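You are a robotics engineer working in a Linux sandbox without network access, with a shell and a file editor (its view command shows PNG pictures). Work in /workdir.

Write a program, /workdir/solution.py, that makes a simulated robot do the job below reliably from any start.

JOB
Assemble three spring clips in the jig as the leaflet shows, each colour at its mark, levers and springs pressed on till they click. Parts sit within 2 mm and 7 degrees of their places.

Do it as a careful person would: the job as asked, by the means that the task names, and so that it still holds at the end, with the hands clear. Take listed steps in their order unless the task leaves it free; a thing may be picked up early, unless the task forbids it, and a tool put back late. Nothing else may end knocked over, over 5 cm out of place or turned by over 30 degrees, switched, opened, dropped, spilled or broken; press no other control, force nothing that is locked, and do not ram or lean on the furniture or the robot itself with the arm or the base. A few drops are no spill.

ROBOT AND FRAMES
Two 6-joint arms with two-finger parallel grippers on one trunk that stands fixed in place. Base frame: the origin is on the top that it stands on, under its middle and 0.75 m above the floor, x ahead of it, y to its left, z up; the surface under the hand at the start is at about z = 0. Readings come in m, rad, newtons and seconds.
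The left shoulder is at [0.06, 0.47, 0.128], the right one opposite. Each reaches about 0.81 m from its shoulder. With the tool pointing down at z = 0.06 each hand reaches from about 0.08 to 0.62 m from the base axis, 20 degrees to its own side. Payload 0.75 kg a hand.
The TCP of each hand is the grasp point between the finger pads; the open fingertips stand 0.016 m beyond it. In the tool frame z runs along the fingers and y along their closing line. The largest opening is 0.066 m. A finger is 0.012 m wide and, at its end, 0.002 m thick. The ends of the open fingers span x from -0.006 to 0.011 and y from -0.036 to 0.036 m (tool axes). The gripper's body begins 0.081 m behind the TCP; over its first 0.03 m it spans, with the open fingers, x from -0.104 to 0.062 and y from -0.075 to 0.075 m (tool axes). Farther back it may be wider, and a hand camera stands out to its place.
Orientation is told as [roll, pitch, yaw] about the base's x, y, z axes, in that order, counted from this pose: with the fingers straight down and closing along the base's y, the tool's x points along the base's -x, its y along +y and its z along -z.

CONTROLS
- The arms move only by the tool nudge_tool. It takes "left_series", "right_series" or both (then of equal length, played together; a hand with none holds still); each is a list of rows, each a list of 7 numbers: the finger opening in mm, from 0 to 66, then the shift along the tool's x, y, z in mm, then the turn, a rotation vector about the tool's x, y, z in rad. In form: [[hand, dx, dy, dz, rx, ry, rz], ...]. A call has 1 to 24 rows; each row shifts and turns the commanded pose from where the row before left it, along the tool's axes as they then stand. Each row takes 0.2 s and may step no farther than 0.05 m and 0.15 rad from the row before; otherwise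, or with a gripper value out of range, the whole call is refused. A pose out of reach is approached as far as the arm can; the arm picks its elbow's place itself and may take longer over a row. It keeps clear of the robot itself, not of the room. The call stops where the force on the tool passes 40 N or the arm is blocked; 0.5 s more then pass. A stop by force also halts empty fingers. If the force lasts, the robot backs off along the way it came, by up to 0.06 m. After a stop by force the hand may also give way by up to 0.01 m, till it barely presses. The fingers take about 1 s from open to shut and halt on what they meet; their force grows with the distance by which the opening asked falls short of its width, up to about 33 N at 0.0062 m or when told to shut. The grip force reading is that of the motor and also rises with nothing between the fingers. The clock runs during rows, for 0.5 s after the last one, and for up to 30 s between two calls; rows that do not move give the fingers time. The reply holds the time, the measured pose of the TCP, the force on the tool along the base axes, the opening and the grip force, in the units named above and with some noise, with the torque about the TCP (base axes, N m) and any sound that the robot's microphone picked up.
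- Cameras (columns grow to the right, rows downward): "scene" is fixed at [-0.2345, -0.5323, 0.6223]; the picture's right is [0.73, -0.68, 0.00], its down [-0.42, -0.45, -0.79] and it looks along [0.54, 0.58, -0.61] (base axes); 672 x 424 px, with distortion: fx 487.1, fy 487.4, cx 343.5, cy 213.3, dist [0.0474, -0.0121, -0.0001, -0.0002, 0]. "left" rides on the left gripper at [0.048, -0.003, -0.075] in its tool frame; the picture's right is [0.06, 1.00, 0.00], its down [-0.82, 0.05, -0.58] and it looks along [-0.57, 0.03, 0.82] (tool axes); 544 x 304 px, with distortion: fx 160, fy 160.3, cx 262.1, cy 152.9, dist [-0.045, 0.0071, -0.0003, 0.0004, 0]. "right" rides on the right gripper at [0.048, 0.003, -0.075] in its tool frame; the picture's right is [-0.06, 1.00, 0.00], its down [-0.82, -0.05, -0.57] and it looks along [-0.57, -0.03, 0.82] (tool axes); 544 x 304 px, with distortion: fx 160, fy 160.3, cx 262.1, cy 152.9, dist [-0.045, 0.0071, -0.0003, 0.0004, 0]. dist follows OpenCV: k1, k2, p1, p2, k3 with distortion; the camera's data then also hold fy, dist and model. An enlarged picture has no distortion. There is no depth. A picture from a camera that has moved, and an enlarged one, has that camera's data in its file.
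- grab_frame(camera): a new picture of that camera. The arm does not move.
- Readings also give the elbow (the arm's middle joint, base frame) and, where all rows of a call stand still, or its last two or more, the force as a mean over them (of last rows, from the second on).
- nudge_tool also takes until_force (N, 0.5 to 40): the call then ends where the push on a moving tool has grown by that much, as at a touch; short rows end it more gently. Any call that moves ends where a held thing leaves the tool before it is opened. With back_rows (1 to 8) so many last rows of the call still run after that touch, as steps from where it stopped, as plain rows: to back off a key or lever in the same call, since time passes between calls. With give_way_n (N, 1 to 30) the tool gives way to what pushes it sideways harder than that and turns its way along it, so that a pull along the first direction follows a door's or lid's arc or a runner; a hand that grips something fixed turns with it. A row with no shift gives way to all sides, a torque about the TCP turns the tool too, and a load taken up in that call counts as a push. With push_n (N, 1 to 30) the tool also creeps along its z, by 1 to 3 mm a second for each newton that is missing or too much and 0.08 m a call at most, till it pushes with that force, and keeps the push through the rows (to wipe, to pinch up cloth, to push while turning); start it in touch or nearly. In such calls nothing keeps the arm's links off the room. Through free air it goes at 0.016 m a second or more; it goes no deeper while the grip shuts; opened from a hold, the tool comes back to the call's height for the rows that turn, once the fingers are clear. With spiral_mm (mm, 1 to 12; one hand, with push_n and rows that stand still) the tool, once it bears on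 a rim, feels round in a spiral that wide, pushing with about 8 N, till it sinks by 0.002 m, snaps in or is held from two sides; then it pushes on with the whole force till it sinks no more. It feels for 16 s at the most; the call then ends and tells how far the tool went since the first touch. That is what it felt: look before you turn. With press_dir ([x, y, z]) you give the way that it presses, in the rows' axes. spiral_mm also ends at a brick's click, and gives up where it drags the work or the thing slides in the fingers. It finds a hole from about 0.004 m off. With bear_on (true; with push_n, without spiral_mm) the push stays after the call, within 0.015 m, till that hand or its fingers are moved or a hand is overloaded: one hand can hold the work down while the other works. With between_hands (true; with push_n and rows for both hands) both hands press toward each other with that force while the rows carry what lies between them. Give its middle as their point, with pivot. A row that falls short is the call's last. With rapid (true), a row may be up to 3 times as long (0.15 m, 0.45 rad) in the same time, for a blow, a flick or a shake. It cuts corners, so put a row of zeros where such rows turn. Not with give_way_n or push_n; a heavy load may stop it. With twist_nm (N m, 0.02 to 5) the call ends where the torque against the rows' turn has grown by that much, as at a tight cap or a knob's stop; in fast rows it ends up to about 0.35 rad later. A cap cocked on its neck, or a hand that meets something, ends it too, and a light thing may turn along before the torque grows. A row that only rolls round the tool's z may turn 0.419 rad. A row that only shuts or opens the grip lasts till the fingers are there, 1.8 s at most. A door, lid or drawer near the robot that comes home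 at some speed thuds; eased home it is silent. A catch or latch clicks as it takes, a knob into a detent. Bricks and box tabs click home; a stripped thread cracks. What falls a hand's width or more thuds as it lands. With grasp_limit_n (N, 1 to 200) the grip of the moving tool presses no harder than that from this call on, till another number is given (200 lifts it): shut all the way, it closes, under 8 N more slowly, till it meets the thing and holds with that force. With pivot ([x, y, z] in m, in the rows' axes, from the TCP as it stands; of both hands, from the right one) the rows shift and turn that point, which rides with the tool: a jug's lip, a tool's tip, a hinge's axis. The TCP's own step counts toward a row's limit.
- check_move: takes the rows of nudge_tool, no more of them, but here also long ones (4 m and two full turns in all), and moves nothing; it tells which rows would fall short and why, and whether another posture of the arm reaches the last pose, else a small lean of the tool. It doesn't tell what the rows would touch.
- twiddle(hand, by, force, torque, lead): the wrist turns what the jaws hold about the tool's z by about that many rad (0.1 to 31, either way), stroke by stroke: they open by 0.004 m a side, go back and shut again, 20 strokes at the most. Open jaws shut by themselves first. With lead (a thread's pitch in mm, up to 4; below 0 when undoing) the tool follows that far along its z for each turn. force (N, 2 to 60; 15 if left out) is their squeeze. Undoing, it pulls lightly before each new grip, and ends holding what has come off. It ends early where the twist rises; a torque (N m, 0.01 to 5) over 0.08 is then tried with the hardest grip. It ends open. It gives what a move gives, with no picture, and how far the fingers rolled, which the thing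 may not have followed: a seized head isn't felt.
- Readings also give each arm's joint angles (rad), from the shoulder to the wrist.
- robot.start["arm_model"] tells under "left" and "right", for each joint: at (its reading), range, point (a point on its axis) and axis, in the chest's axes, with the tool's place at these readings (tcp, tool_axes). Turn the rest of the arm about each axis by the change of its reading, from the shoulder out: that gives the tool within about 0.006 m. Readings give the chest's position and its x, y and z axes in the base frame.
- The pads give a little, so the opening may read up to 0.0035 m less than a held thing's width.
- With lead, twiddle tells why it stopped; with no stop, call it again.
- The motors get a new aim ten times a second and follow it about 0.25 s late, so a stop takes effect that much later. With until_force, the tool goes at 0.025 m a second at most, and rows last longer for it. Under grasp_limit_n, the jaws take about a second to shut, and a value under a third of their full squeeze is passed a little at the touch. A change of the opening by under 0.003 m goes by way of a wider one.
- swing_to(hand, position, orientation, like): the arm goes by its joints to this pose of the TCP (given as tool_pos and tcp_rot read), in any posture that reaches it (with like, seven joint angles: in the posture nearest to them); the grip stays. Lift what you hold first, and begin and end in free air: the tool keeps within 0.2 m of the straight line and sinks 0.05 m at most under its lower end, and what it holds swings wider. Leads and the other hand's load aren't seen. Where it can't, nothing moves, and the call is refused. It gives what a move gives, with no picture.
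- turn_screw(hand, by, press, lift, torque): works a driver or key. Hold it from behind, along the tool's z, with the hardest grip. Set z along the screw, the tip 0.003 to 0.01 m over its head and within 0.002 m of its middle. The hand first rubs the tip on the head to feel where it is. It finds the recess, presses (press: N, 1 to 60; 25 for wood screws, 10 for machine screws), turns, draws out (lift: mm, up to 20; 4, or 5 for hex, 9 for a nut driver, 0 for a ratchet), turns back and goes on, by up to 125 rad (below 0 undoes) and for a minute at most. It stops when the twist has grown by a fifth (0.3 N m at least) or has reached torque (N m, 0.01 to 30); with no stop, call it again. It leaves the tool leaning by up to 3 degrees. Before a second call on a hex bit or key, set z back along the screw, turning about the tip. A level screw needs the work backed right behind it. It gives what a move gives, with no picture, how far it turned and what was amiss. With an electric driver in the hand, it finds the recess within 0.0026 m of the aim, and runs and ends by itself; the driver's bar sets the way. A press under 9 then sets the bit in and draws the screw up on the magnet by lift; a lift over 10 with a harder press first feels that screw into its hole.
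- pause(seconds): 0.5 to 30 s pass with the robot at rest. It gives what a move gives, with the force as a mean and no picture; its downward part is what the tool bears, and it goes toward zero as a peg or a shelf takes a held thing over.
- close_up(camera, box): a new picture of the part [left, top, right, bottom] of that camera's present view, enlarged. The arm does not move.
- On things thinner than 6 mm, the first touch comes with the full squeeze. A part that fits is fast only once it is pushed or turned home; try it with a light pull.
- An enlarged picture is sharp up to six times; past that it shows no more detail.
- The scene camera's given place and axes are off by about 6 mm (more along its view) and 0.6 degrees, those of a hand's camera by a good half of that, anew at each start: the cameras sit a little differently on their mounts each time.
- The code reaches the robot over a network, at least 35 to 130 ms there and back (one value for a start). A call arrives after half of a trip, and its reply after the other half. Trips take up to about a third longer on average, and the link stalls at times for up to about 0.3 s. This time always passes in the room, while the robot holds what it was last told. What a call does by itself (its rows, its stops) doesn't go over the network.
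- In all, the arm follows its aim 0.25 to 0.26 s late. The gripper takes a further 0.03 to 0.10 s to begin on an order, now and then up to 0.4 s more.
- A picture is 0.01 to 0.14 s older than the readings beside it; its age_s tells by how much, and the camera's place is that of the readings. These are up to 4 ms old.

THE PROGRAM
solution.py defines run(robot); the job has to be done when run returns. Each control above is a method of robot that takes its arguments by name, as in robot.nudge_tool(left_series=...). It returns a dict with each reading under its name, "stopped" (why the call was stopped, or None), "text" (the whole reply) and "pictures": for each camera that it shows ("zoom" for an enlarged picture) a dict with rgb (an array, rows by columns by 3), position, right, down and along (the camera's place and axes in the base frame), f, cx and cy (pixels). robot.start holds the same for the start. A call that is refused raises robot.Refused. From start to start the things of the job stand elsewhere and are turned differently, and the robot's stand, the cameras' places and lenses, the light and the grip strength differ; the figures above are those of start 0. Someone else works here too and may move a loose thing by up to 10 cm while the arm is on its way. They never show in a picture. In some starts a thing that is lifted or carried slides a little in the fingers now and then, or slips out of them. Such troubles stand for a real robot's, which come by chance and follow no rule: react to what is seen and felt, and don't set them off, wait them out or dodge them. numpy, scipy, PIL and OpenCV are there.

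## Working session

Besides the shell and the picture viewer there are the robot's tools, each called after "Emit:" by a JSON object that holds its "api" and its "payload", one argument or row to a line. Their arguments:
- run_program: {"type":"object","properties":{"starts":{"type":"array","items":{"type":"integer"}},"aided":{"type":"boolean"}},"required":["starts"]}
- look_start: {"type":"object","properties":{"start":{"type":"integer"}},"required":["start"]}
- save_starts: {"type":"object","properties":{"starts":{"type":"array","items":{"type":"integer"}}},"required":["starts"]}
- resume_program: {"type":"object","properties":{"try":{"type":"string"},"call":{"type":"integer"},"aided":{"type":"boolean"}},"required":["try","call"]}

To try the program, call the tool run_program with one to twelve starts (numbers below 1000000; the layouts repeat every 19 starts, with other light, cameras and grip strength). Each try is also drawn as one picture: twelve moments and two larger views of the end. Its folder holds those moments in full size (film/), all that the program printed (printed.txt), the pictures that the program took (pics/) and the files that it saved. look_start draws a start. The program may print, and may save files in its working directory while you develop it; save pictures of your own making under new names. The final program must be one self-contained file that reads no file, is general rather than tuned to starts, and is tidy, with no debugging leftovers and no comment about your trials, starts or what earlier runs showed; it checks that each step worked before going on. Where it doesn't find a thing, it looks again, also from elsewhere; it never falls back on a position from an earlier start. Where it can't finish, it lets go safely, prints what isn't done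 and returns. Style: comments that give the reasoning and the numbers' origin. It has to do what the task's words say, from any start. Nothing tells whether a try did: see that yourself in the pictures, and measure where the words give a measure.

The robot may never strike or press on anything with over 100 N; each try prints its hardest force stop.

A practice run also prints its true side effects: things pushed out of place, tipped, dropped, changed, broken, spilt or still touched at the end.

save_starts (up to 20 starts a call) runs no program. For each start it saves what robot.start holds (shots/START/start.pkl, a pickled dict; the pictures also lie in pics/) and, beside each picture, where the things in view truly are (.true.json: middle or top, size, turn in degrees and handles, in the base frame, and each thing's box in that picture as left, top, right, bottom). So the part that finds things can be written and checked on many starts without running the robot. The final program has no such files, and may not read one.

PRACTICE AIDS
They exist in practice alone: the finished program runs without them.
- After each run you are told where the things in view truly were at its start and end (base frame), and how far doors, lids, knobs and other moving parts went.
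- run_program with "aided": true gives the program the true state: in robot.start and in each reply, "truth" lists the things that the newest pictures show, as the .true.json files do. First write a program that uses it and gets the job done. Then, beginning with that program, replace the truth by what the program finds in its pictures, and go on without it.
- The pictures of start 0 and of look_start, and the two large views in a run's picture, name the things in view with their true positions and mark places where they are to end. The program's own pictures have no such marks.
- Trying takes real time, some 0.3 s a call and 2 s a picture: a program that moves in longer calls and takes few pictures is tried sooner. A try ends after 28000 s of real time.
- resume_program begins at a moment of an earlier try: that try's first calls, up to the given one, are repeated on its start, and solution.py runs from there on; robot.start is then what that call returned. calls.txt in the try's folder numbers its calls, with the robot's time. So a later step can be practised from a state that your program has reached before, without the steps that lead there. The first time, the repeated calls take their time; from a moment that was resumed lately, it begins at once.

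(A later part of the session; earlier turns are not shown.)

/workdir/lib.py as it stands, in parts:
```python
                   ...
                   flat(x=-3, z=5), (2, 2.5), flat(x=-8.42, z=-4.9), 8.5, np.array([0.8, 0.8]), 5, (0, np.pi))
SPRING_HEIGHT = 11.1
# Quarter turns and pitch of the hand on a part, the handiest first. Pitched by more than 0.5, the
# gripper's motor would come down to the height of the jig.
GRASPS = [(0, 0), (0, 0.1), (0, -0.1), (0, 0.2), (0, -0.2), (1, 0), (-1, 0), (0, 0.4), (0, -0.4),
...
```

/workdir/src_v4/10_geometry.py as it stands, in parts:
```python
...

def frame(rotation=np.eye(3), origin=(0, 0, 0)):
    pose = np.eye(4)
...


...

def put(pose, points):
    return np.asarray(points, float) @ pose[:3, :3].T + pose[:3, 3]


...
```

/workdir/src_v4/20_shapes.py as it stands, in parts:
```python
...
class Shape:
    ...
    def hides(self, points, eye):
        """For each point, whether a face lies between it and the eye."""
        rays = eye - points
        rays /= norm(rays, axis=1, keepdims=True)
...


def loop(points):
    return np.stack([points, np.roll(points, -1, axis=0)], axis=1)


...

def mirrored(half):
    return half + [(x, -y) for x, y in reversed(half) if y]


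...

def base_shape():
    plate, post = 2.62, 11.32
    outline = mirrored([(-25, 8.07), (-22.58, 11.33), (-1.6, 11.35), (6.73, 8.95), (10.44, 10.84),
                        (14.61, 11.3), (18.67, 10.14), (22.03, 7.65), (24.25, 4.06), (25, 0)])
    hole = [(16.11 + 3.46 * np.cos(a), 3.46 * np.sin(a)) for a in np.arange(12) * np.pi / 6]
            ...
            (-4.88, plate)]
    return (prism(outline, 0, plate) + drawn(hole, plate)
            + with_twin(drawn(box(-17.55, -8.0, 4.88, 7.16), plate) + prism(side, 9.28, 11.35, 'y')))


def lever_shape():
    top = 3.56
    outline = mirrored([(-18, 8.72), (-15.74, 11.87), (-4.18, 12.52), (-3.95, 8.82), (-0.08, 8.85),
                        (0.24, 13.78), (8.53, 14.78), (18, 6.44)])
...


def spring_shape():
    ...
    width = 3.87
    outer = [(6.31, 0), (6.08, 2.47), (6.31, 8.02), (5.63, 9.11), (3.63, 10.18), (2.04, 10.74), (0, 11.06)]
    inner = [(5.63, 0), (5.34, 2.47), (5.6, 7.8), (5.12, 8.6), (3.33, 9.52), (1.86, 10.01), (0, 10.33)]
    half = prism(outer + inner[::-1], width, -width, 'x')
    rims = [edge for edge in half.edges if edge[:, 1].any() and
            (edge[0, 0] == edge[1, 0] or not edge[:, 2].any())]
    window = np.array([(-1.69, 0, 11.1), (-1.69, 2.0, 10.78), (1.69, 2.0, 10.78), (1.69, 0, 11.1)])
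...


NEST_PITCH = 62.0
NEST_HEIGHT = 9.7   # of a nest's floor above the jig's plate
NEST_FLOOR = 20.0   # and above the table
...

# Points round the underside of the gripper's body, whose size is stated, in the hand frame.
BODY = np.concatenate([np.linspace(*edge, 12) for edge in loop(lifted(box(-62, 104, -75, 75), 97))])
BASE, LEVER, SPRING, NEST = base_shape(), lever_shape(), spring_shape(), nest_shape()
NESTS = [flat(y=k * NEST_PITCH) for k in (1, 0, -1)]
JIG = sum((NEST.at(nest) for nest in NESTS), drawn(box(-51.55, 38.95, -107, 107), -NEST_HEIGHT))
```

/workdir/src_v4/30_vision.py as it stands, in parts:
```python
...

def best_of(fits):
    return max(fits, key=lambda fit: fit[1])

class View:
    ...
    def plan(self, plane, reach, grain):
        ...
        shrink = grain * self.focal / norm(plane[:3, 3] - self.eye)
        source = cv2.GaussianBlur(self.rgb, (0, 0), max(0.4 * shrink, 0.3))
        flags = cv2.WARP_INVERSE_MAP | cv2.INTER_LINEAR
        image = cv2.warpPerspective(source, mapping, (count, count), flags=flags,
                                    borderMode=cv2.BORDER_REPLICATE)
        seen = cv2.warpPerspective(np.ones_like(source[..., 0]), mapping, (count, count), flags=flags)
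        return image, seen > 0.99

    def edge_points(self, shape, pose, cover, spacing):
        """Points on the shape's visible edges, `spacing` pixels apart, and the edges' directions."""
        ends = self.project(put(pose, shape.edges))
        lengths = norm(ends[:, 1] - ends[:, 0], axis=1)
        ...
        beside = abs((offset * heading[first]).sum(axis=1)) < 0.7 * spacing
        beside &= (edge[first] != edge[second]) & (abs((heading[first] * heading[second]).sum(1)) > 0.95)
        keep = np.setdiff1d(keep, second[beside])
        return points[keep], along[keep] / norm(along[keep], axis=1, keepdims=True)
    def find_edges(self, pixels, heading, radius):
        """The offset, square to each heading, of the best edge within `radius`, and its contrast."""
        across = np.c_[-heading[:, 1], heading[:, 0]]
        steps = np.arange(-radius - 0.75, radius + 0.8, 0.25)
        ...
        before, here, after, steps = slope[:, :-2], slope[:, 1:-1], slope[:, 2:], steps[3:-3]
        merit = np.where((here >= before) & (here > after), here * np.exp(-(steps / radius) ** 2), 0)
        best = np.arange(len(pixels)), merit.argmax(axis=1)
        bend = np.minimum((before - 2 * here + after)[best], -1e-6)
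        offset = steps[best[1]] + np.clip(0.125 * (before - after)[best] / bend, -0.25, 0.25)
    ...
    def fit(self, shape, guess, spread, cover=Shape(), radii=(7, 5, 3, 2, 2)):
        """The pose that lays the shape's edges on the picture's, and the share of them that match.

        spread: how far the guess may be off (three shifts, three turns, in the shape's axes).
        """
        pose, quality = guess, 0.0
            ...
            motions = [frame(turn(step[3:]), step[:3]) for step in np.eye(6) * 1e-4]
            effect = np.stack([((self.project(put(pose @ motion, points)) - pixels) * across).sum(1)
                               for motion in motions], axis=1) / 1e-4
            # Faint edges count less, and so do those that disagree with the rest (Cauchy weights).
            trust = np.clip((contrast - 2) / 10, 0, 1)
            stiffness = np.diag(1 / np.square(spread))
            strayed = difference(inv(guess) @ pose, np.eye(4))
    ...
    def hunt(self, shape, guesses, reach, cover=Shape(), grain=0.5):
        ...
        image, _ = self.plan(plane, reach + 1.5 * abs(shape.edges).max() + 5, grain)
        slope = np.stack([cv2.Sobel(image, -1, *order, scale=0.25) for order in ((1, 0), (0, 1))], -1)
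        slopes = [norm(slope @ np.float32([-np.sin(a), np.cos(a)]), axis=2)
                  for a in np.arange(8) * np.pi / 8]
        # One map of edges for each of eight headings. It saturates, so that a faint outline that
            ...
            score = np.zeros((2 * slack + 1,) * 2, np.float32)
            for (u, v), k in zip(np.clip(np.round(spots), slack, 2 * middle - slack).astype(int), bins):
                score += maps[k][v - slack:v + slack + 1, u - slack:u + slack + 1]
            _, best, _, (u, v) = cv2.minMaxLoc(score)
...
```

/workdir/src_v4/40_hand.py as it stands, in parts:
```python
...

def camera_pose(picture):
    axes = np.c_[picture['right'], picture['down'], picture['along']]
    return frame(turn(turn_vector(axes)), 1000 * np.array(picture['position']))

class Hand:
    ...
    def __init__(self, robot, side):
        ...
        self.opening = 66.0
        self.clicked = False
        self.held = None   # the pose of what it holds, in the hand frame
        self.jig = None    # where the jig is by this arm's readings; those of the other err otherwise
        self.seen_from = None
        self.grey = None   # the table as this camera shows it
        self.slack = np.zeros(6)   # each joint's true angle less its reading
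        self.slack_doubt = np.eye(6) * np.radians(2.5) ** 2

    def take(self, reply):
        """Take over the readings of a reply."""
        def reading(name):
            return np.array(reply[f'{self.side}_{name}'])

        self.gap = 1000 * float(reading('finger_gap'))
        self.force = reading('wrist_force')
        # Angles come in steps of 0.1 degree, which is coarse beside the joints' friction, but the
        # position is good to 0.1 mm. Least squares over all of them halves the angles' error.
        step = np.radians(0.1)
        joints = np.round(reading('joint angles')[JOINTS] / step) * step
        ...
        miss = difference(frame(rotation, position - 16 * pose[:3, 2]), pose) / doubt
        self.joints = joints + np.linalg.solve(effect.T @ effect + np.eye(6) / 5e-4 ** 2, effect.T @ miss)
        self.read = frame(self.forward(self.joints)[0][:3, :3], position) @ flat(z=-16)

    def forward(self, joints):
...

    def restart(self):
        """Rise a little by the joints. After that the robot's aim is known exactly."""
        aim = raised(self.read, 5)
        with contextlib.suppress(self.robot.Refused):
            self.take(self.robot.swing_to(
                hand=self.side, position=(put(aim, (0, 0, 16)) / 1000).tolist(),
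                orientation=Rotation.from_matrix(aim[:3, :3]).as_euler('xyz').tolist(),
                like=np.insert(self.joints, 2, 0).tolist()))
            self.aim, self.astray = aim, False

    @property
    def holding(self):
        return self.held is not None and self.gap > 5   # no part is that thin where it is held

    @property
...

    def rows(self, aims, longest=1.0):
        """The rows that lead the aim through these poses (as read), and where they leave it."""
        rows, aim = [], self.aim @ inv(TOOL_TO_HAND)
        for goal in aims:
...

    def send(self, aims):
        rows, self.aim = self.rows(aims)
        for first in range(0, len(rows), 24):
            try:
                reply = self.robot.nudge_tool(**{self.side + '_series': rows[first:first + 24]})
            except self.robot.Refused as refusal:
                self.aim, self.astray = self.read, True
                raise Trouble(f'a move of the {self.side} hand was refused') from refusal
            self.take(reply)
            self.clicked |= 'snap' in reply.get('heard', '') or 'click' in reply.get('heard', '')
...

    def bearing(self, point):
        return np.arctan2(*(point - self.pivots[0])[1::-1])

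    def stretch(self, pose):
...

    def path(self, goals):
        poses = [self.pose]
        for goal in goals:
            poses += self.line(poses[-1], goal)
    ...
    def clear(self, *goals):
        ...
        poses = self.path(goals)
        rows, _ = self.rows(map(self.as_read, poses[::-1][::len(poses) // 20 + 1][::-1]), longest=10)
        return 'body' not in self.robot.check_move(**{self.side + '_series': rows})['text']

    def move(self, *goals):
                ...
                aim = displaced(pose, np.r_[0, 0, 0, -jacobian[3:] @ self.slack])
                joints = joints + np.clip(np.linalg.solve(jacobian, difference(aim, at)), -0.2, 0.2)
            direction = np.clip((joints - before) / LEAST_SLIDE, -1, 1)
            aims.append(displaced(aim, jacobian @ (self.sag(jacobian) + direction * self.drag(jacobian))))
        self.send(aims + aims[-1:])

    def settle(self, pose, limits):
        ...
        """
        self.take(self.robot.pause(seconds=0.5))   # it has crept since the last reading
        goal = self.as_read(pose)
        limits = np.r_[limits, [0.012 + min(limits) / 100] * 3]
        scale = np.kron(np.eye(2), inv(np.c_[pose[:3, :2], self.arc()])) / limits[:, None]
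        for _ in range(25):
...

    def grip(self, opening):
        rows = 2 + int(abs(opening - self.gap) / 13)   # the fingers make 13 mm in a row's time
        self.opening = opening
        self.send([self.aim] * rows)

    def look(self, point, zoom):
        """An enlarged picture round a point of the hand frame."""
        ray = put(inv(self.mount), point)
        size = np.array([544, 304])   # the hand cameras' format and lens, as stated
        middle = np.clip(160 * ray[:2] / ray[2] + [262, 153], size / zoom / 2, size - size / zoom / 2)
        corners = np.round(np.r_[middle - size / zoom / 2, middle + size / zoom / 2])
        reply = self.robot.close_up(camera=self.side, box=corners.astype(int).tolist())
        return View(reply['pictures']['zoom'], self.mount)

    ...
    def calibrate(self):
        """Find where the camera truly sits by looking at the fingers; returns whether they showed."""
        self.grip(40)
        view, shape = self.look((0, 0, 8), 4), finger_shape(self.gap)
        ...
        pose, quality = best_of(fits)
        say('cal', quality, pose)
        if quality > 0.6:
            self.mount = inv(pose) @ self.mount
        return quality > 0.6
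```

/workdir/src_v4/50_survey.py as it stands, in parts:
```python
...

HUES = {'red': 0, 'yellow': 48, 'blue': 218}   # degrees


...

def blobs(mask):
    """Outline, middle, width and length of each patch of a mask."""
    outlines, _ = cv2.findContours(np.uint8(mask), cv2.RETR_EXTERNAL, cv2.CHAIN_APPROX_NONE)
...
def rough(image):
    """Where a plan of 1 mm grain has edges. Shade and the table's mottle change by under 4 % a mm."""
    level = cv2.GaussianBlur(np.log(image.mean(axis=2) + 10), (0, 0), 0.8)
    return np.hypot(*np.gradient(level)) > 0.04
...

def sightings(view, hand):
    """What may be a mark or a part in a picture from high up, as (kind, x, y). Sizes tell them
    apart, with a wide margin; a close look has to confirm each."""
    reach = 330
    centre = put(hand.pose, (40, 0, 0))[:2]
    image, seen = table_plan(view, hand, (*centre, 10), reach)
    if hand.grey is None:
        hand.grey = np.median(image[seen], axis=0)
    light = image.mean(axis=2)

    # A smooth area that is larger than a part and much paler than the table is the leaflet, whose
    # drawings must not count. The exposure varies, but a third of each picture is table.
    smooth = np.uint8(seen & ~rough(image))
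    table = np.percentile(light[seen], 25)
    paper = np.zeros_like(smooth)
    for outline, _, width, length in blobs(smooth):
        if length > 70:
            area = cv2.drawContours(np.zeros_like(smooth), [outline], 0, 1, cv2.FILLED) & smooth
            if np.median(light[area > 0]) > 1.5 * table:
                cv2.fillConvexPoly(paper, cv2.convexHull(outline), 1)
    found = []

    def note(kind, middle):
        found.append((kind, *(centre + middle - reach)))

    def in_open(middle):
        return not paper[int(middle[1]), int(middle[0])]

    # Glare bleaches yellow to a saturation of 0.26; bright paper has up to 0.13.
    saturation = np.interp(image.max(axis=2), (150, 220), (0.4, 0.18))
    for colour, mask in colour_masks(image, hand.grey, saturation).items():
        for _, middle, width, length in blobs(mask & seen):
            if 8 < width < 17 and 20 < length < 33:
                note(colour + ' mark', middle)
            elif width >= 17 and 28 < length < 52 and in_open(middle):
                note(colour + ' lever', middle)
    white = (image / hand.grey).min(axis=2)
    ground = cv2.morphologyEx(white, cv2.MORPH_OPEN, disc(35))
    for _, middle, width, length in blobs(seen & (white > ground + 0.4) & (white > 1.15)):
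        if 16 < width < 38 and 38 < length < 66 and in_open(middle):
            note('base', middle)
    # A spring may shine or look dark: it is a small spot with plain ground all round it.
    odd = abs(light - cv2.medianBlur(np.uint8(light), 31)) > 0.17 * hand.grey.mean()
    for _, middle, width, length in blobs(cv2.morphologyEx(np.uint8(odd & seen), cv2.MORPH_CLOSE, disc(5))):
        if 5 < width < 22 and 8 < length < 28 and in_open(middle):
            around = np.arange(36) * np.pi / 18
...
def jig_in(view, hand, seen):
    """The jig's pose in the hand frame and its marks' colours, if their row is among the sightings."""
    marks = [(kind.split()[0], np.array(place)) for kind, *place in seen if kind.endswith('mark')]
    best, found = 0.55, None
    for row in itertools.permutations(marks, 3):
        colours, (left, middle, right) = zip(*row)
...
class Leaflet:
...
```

```bash
cd /workdir; python3 - <<'E'
import re
def sub(f,*pairs):
    s=open(f).read()
    for a,b in pairs:
        assert s.count(a)==1,(f,a,s.count(a))
        s=s.replace(a,b)
    open(f,'w').write(s)
sub('src/10_geometry.py',
('''def frame(rotation=np.eye(3), origin=(0, 0, 0)):''','''def frame(rotation, origin=(0, 0, 0)):'''),
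('''def put(pose, points):
''','''def put(pose, points):
    """Points given in a pose's own frame, in the outer one."""
'''))
sub('src/20_shapes.py',
('''        """For each point, whether a face lies between it and the eye."""
''','''        """For each point, whether a face lies between it and the eye (by the even-odd rule)."""
'''),
('''def loop(points):
''','''def loop(points):
    """The edges of a closed outline."""
'''),
('''def mirrored(half):
''','''def mirrored(half):
    """A whole outline from its half with y >= 0."""
'''),
('''def base_shape():
    plate, post = 2.62, 11.32
''','''def base_shape():
    """A plate with a ring at one end, two slots for the spring and two posts for the lever."""
    plate, post = 2.62, 11.32
'''),
('''    return (prism(outline, 0, plate) + drawn(hole, plate)
            + with_twin(drawn(box(-17.55, -8.0, 4.88, 7.16), plate) + prism(side, 9.28, 11.35, 'y')))
''','''    slot = drawn(box(-17.55, -8.0, 4.88, 7.16), plate)
    return (prism(outline, 0, plate) + drawn(hole, plate)
            + with_twin(slot + prism(side, 9.28, 11.35, 'y')))
'''),
('''def lever_shape():
''','''def lever_shape():
    """A plate with two notches for the posts, two slots for the spring and a small slit."""
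'''),
('''    outer = [(6.31, 0), (6.08, 2.47), (6.31, 8.02), (5.63, 9.11), (3.63, 10.18), (2.04, 10.74), (0, 11.06)]
    inner = [(5.63, 0), (5.34, 2.47), (5.6, 7.8), (5.12, 8.6), (3.33, 9.52), (1.86, 10.01), (0, 10.33)]
''','''    outer = [(6.31, 0), (6.08, 2.47), (6.31, 8.02), (5.63, 9.11), (3.63, 10.18), (2.04, 10.74),
             (0, 11.06)]
    inner = [(5.63, 0), (5.34, 2.47), (5.6, 7.8), (5.12, 8.6), (3.33, 9.52), (1.86, 10.01),
             (0, 10.33)]
'''),
('''    rims = [edge for edge in half.edges if edge[:, 1].any() and
''','''    # The back is smoothly bent: only its rims and the legs' ends show as edges.
    rims = [edge for edge in half.edges if edge[:, 1].any() and
'''),
('''NEST_PITCH = 62.0
''','''SPRING_HEIGHT = 11.1
NEST_PITCH = 62.0
'''),
('''# Points round the underside of the gripper's body, whose size is stated, in the hand frame.
BODY = np.concatenate([np.linspace(*edge, 12) for edge in loop(lifted(box(-62, 104, -75, 75), 97))])
BASE, LEVER, SPRING, NEST = base_shape(), lever_shape(), spring_shape(), nest_shape()
NESTS = [flat(y=k * NEST_PITCH) for k in (1, 0, -1)]
JIG = sum((NEST.at(nest) for nest in NESTS), drawn(box(-51.55, 38.95, -107, 107), -NEST_HEIGHT))
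''','''BASE, LEVER, SPRING, NEST = base_shape(), lever_shape(), spring_shape(), nest_shape()
NESTS = [flat(y=k * NEST_PITCH) for k in (1, 0, -1)]   # in the jig's frame, from left to right
JIG = sum((NEST.at(nest) for nest in NESTS), drawn(box(-51.55, 38.95, -107, 107), -NEST_HEIGHT))
# Points round the underside of the gripper's body, whose size is stated, in the hand frame.
BODY = np.concatenate([np.linspace(*edge, 12) for edge in loop(lifted(box(-62, 104, -75, 75), 97))])
'''))

sub('src/30_vision.py',
('''def best_of(fits):
''','''# A fit's quality is the share of the model's edges that the picture shows. Blur and glare leave a
# true fit 0.65 to 1; by chance, up to about 0.4 match on the table, and less on a black nest.
GOOD, FAIR, POOR = 0.6, 0.45, 0.3


def best_of(fits):
'''),
('''        source = cv2.GaussianBlur(self.rgb, (0, 0), max(0.4 * shrink, 0.3))
''','''        source = cv2.GaussianBlur(self.rgb, (0, 0), max(0.4 * shrink, 0.3))   # against aliasing
'''),
('''        seen = cv2.warpPerspective(np.ones_like(source[..., 0]), mapping, (count, count), flags=flags)
''','''        seen = cv2.warpPerspective(np.ones_like(source[..., 0]), mapping, (count, count),
                                   flags=flags)
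'''),
('''        """Points on the shape's visible edges, `spacing` pixels apart, and the edges' directions."""
''','''        """Points on the shape's visible edges, `spacing` pixels apart, with their directions."""
'''),
('''        beside &= (edge[first] != edge[second]) & (abs((heading[first] * heading[second]).sum(1)) > 0.95)
''','''        beside &= abs((heading[first] * heading[second]).sum(axis=1)) > 0.95
        beside &= edge[first] != edge[second]
'''),
('''        """The offset, square to each heading, of the best edge within `radius`, and its contrast."""
''','''        """Square to each heading: that direction, and the best edge's offset and contrast."""
'''),
('''        merit = np.where((here >= before) & (here > after), here * np.exp(-(steps / radius) ** 2), 0)
        best = np.arange(len(pixels)), merit.argmax(axis=1)
''','''        # Among the slope's peaks the nearer ones count more; a parabola refines the best.
        merit = ((here >= before) & (here > after)) * here * np.exp(-(steps / radius) ** 2)
        best = np.arange(len(pixels)), merit.argmax(axis=1)
'''),
('''        """The pose that lays the shape's edges on the picture's, and the share of them that match.

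        spread: how far the guess may be off (three shifts, three turns, in the shape's axes).
''','''        """The pose that lays the shape's edges on the picture's, and its quality.

        spread: how far the guess may be off (three shifts, three turns, in the shape's axes).
        cover: what stands in front of the shape. radii: each round's search range in pixels.
'''),
('''            effect = np.stack([((self.project(put(pose @ motion, points)) - pixels) * across).sum(1)
                               for motion in motions], axis=1) / 1e-4
            # Faint edges count less, and so do those that disagree with the rest (Cauchy weights).
''','''            effect = np.stack([((self.project(put(pose @ motion, points)) - pixels) * across).sum(1)
                               for motion in motions], axis=1) / 1e-4
            # Edges barely above the grain, of 2 grey levels, count less, and so do those that
            # disagree with the rest (Cauchy weights).
'''),
('''        slope = np.stack([cv2.Sobel(image, -1, *order, scale=0.25) for order in ((1, 0), (0, 1))], -1)
''','''        slope = np.stack([cv2.Sobel(image, -1, *order, scale=0.25) for order in ((1, 0), (0, 1))],
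                         axis=-1)
'''),
('''            for (u, v), k in zip(np.clip(np.round(spots), slack, 2 * middle - slack).astype(int), bins):
''','''            spots = np.clip(np.round(spots), slack, 2 * middle - slack).astype(int)
            for (u, v), k in zip(spots, bins):
'''))

sub('src/40_hand.py',
('''def camera_pose(picture):
''','''def camera_pose(picture):
    """The stated axes are rounded; by way of a turn vector they come out square."""
'''),
('''        self.clicked = False
        self.held = None   # the pose of what it holds, in the hand frame
        self.jig = None    # where the jig is by this arm's readings; those of the other err otherwise
        self.seen_from = None
        self.grey = None   # the table as this camera shows it
        self.slack = np.zeros(6)   # each joint's true angle less its reading
        self.slack_doubt = np.eye(6) * np.radians(2.5) ** 2
''','''        self.clicked = False
        self.held = None   # the pose of what it holds, in the hand frame
        self.jig = None    # where the jig is by this arm's readings, as each arm errs differently
        self.seen_from = None
        self.grey = None   # the table as this camera shows it
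        self.slack = np.zeros(6)   # each joint's true angle less its reading
        self.slack_doubt = np.eye(6) * np.radians(2.5) ** 2   # adds up to the stated 2 to 6 degrees

    def ask(self, control, **arguments):
        """Use one of the robot's controls; a refusal is a trouble like any other."""
        try:
            return getattr(self.robot, control)(**arguments)
        except self.robot.Refused as refusal:
            self.aim, self.astray = self.read, True
            raise Trouble(f'{control} was refused for the {self.side} hand') from refusal

    # Knowing where it is
'''),
('''        self.force = reading('wrist_force')
''',''),
('''        self.joints = joints + np.linalg.solve(effect.T @ effect + np.eye(6) / 5e-4 ** 2, effect.T @ miss)
''','''        self.joints = joints + np.linalg.solve(effect.T @ effect + np.eye(6) / 5e-4 ** 2,
                                               effect.T @ miss)
'''),
('''    def restart(self):
        """Rise a little by the joints. After that the robot's aim is known exactly."""
        aim = raised(self.read, 5)
        with contextlib.suppress(self.robot.Refused):
            self.take(self.robot.swing_to(
                hand=self.side, position=(put(aim, (0, 0, 16)) / 1000).tolist(),
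                orientation=Rotation.from_matrix(aim[:3, :3]).as_euler('xyz').tolist(),
                like=np.insert(self.joints, 2, 0).tolist()))
            self.aim, self.astray = aim, False

''',''),
('''    @property
    def pose(self):
''','''    @property
    def pose(self):
        """The position as read, with the true orientation."""
'''),
('''    def rows(self, aims, longest=1.0):
        """The rows that lead the aim through these poses (as read), and where they leave it."""
''','''    # Moving

    def restart(self):
        """Rise a little by the joints. After that the robot's aim is known exactly."""
        aim = raised(self.read, 5)
        with contextlib.suppress(Trouble):
            self.take(self.ask(
                'swing_to', hand=self.side, position=(put(aim, (0, 0, 16)) / 1000).tolist(),
                orientation=Rotation.from_matrix(aim[:3, :3]).as_euler('xyz').tolist(),
                like=np.insert(self.joints, 2, 0).tolist()))
            self.aim, self.astray = aim, False

    def rows(self, aims, longest=1.0):
        """The rows that lead the aim through these poses (as read), and where they leave it.

        Each stays a little under the limits of 50 mm and 0.15 rad, times `longest`.
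        """
'''),
('''    def send(self, aims):
        rows, self.aim = self.rows(aims)
        for first in range(0, len(rows), 24):
            try:
                reply = self.robot.nudge_tool(**{self.side + '_series': rows[first:first + 24]})
            except self.robot.Refused as refusal:
                self.aim, self.astray = self.read, True
                raise Trouble(f'a move of the {self.side} hand was refused') from refusal
''','''    def send(self, aims):
        """Play these aims, in calls of 24 rows at most, and listen for a click."""
        rows, self.aim = self.rows(aims)
        for first in range(0, len(rows), 24):
            reply = self.ask('nudge_tool', **{self.side + '_series': rows[first:first + 24]})
'''),
('''    def bearing(self, point):
''','''    def bearing(self, point):
        """The point's direction from the shoulder, seen from above."""
'''),
('''    def path(self, goals):
''','''    def path(self, goals):
        """Closely spaced poses from here by way of these goals."""
'''),
('''        rows, _ = self.rows(map(self.as_read, poses[::-1][::len(poses) // 20 + 1][::-1]), longest=10)
        return 'body' not in self.robot.check_move(**{self.side + '_series': rows})['text']
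''','''        poses = poses[::-1][::len(poses) // 20 + 1][::-1]   # few enough for a call, with the last
        rows, _ = self.rows(map(self.as_read, poses), longest=10)
        return 'body' not in self.ask('check_move', **{self.side + '_series': rows})['text']
'''),
('''                joints = joints + np.clip(np.linalg.solve(jacobian, difference(aim, at)), -0.2, 0.2)
            direction = np.clip((joints - before) / LEAST_SLIDE, -1, 1)
            aims.append(displaced(aim, jacobian @ (self.sag(jacobian) + direction * self.drag(jacobian))))
''','''                joints = joints + np.clip(np.linalg.solve(jacobian, difference(aim, at)), -0.2, 0.2)
            direction = np.clip((joints - before) / LEAST_SLIDE, -1, 1)
            lead = self.sag(jacobian) + direction * self.drag(jacobian)
            aims.append(displaced(aim, jacobian @ lead))
'''),
('''        self.take(self.robot.pause(seconds=0.5))''','''        self.take(self.ask('pause', seconds=0.5))'''),
('''        limits = np.r_[limits, [0.012 + min(limits) / 100] * 3]
''','''        limits = np.r_[limits, [0.012 + min(limits) / 100] * 3]   # and about 1 degree of turn
'''),
('''    def grip(self, opening):
''','''    def grip(self, opening):
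        """Open or shut the fingers where they are."""
'''),
('''    def look(self, point, zoom):
''','''    # Seeing

    def look(self, point, zoom):
'''),
('''        middle = np.clip(160 * ray[:2] / ray[2] + [262, 153], size / zoom / 2, size - size / zoom / 2)
        corners = np.round(np.r_[middle - size / zoom / 2, middle + size / zoom / 2])
        reply = self.robot.close_up(camera=self.side, box=corners.astype(int).tolist())
''','''        half = size / zoom / 2
        middle = np.clip(160 * ray[:2] / ray[2] + [262, 153], half, size - half)
        corners = np.round(np.r_[middle - half, middle + half]).astype(int)
        reply = self.ask('close_up', camera=self.side, box=corners.tolist())
'''),
('''        """Find where the camera truly sits by looking at the fingers; returns whether they showed."""
''','''        """Find where the camera truly sits from how the fingers show; returns whether they did."""
'''),
('''        say('cal', quality, pose)
        if quality > 0.6:
            self.mount = inv(pose) @ self.mount
        return quality > 0.6
''','''        if quality > GOOD:
            self.mount = inv(pose) @ self.mount
        return quality > GOOD
'''))

sub('src/50_survey.py',
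('''HUES = {'red': 0, 'yellow': 48, 'blue': 218}   # degrees
''','''HUES = {'red': 0, 'yellow': 48, 'blue': 218}   # of the levers and marks, in degrees, as measured
'''),
('''    """Where a plan of 1 mm grain has edges. Shade and the table's mottle change by under 4 % a mm."""
''','''    """Where a plan of 1 mm grain has edges. Shade and mottle change by under 4 % a mm."""
'''),
('''def sightings(view, hand):
    """What may be a mark or a part in a picture from high up, as (kind, x, y). Sizes tell them
    apart, with a wide margin; a close look has to confirm each."""
    reach = 330
    centre = put(hand.pose, (40, 0, 0))[:2]
    image, seen = table_plan(view, hand, (*centre, 10), reach)
    if hand.grey is None:
        hand.grey = np.median(image[seen], axis=0)
    light = image.mean(axis=2)

    # A smooth area that is larger than a part and much paler than the table is the leaflet, whose
    # drawings must not count. The exposure varies, but a third of each picture is table.
    smooth = np.uint8(seen & ~rough(image))
    table = np.percentile(light[seen], 25)
    paper = np.zeros_like(smooth)
    for outline, _, width, length in blobs(smooth):
''','''def paper_in(image, seen):
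    """Where a plan shows the leaflet: a smooth area, larger than a part and paler than the table.

    The exposure varies, but a third of each picture or more is table.
    """
    light = image.mean(axis=2)
    smooth = np.uint8(seen & ~rough(image))
    table = np.percentile(light[seen], 25)
    paper = np.zeros_like(smooth)
    for outline, _, _, length in blobs(smooth):
'''),
('''                cv2.fillConvexPoly(paper, cv2.convexHull(outline), 1)
    found = []

    def note(kind, middle):
        found.append((kind, *(centre + middle - reach)))

    def in_open(middle):
''','''                cv2.fillConvexPoly(paper, cv2.convexHull(outline), 1)
    return paper


def sightings(view, hand):
    """What may be a mark or a part in a picture from high up, as (kind, x, y).

    Sizes tell them apart, with a wide margin: marks have 12 x 26 mm, levers 30 x 36, bases 23 x 50
    and springs 8 x 13. A close look has to confirm each.
    """
    reach = 330
    centre = put(hand.pose, (40, 0, 0))[:2]
    image, seen = table_plan(view, hand, (*centre, 10), reach)
    if hand.grey is None:
        hand.grey = np.median(image[seen], axis=0)
    light, paper = image.mean(axis=2), paper_in(image, seen)
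    found = []

    def note(kind, middle):
        found.append((kind, *(centre + middle - reach)))

    def in_open(middle):
        """The leaflet's drawings must not count."""
'''),
('''    white = (image / hand.grey).min(axis=2)
''','''    # A base is white, and narrow enough to vanish when the picture is opened by 35 mm.
    white = (image / hand.grey).min(axis=2)
'''),
('''    for _, middle, width, length in blobs(cv2.morphologyEx(np.uint8(odd & seen), cv2.MORPH_CLOSE, disc(5))):
''','''    for _, middle, width, length in blobs(closed(odd & seen)):
'''),
('''def blobs(mask):
''','''def closed(mask):
    """The mask with gaps of under 5 pixels filled."""
    return cv2.morphologyEx(np.uint8(mask), cv2.MORPH_CLOSE, disc(5))


def blobs(mask):
'''),
('''    """The jig's pose in the hand frame and its marks' colours, if their row is among the sightings."""
''','''    """The jig's pose in the hand frame and its marks' colours, if their row has been sighted."""
'''),
('''    best, found = 0.55, None
''','''    best, found = GOOD, None
'''),
('''    """As much of the leaflet as showed. It stands loose, and leans back by 1 mm in 2 from its foot."""
''','''    """As much of the leaflet as showed. It stands loose, and leans back by 1 mm for each 2 up."""
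'''),
('''    for outline, _, _, _ in blobs(cv2.morphologyEx(np.uint8(pale), cv2.MORPH_CLOSE, disc(5))):
        points = np.array([(u, v) for u, v in outline[:, 0] if step[v, u] and 3 < u < 2 * reach - 3])
''','''    for outline, _, _, _ in blobs(closed(pale)):
        points = np.array([(u, v) for u, v in outline[:, 0] if step[v, u] and 3 < u < len(step) - 4])
'''))
E
awk 'length>100 {print FILENAME": "FNR": "length}' src/[1-5]*.py
```

```text
src/50_survey.py: 174: 101
```

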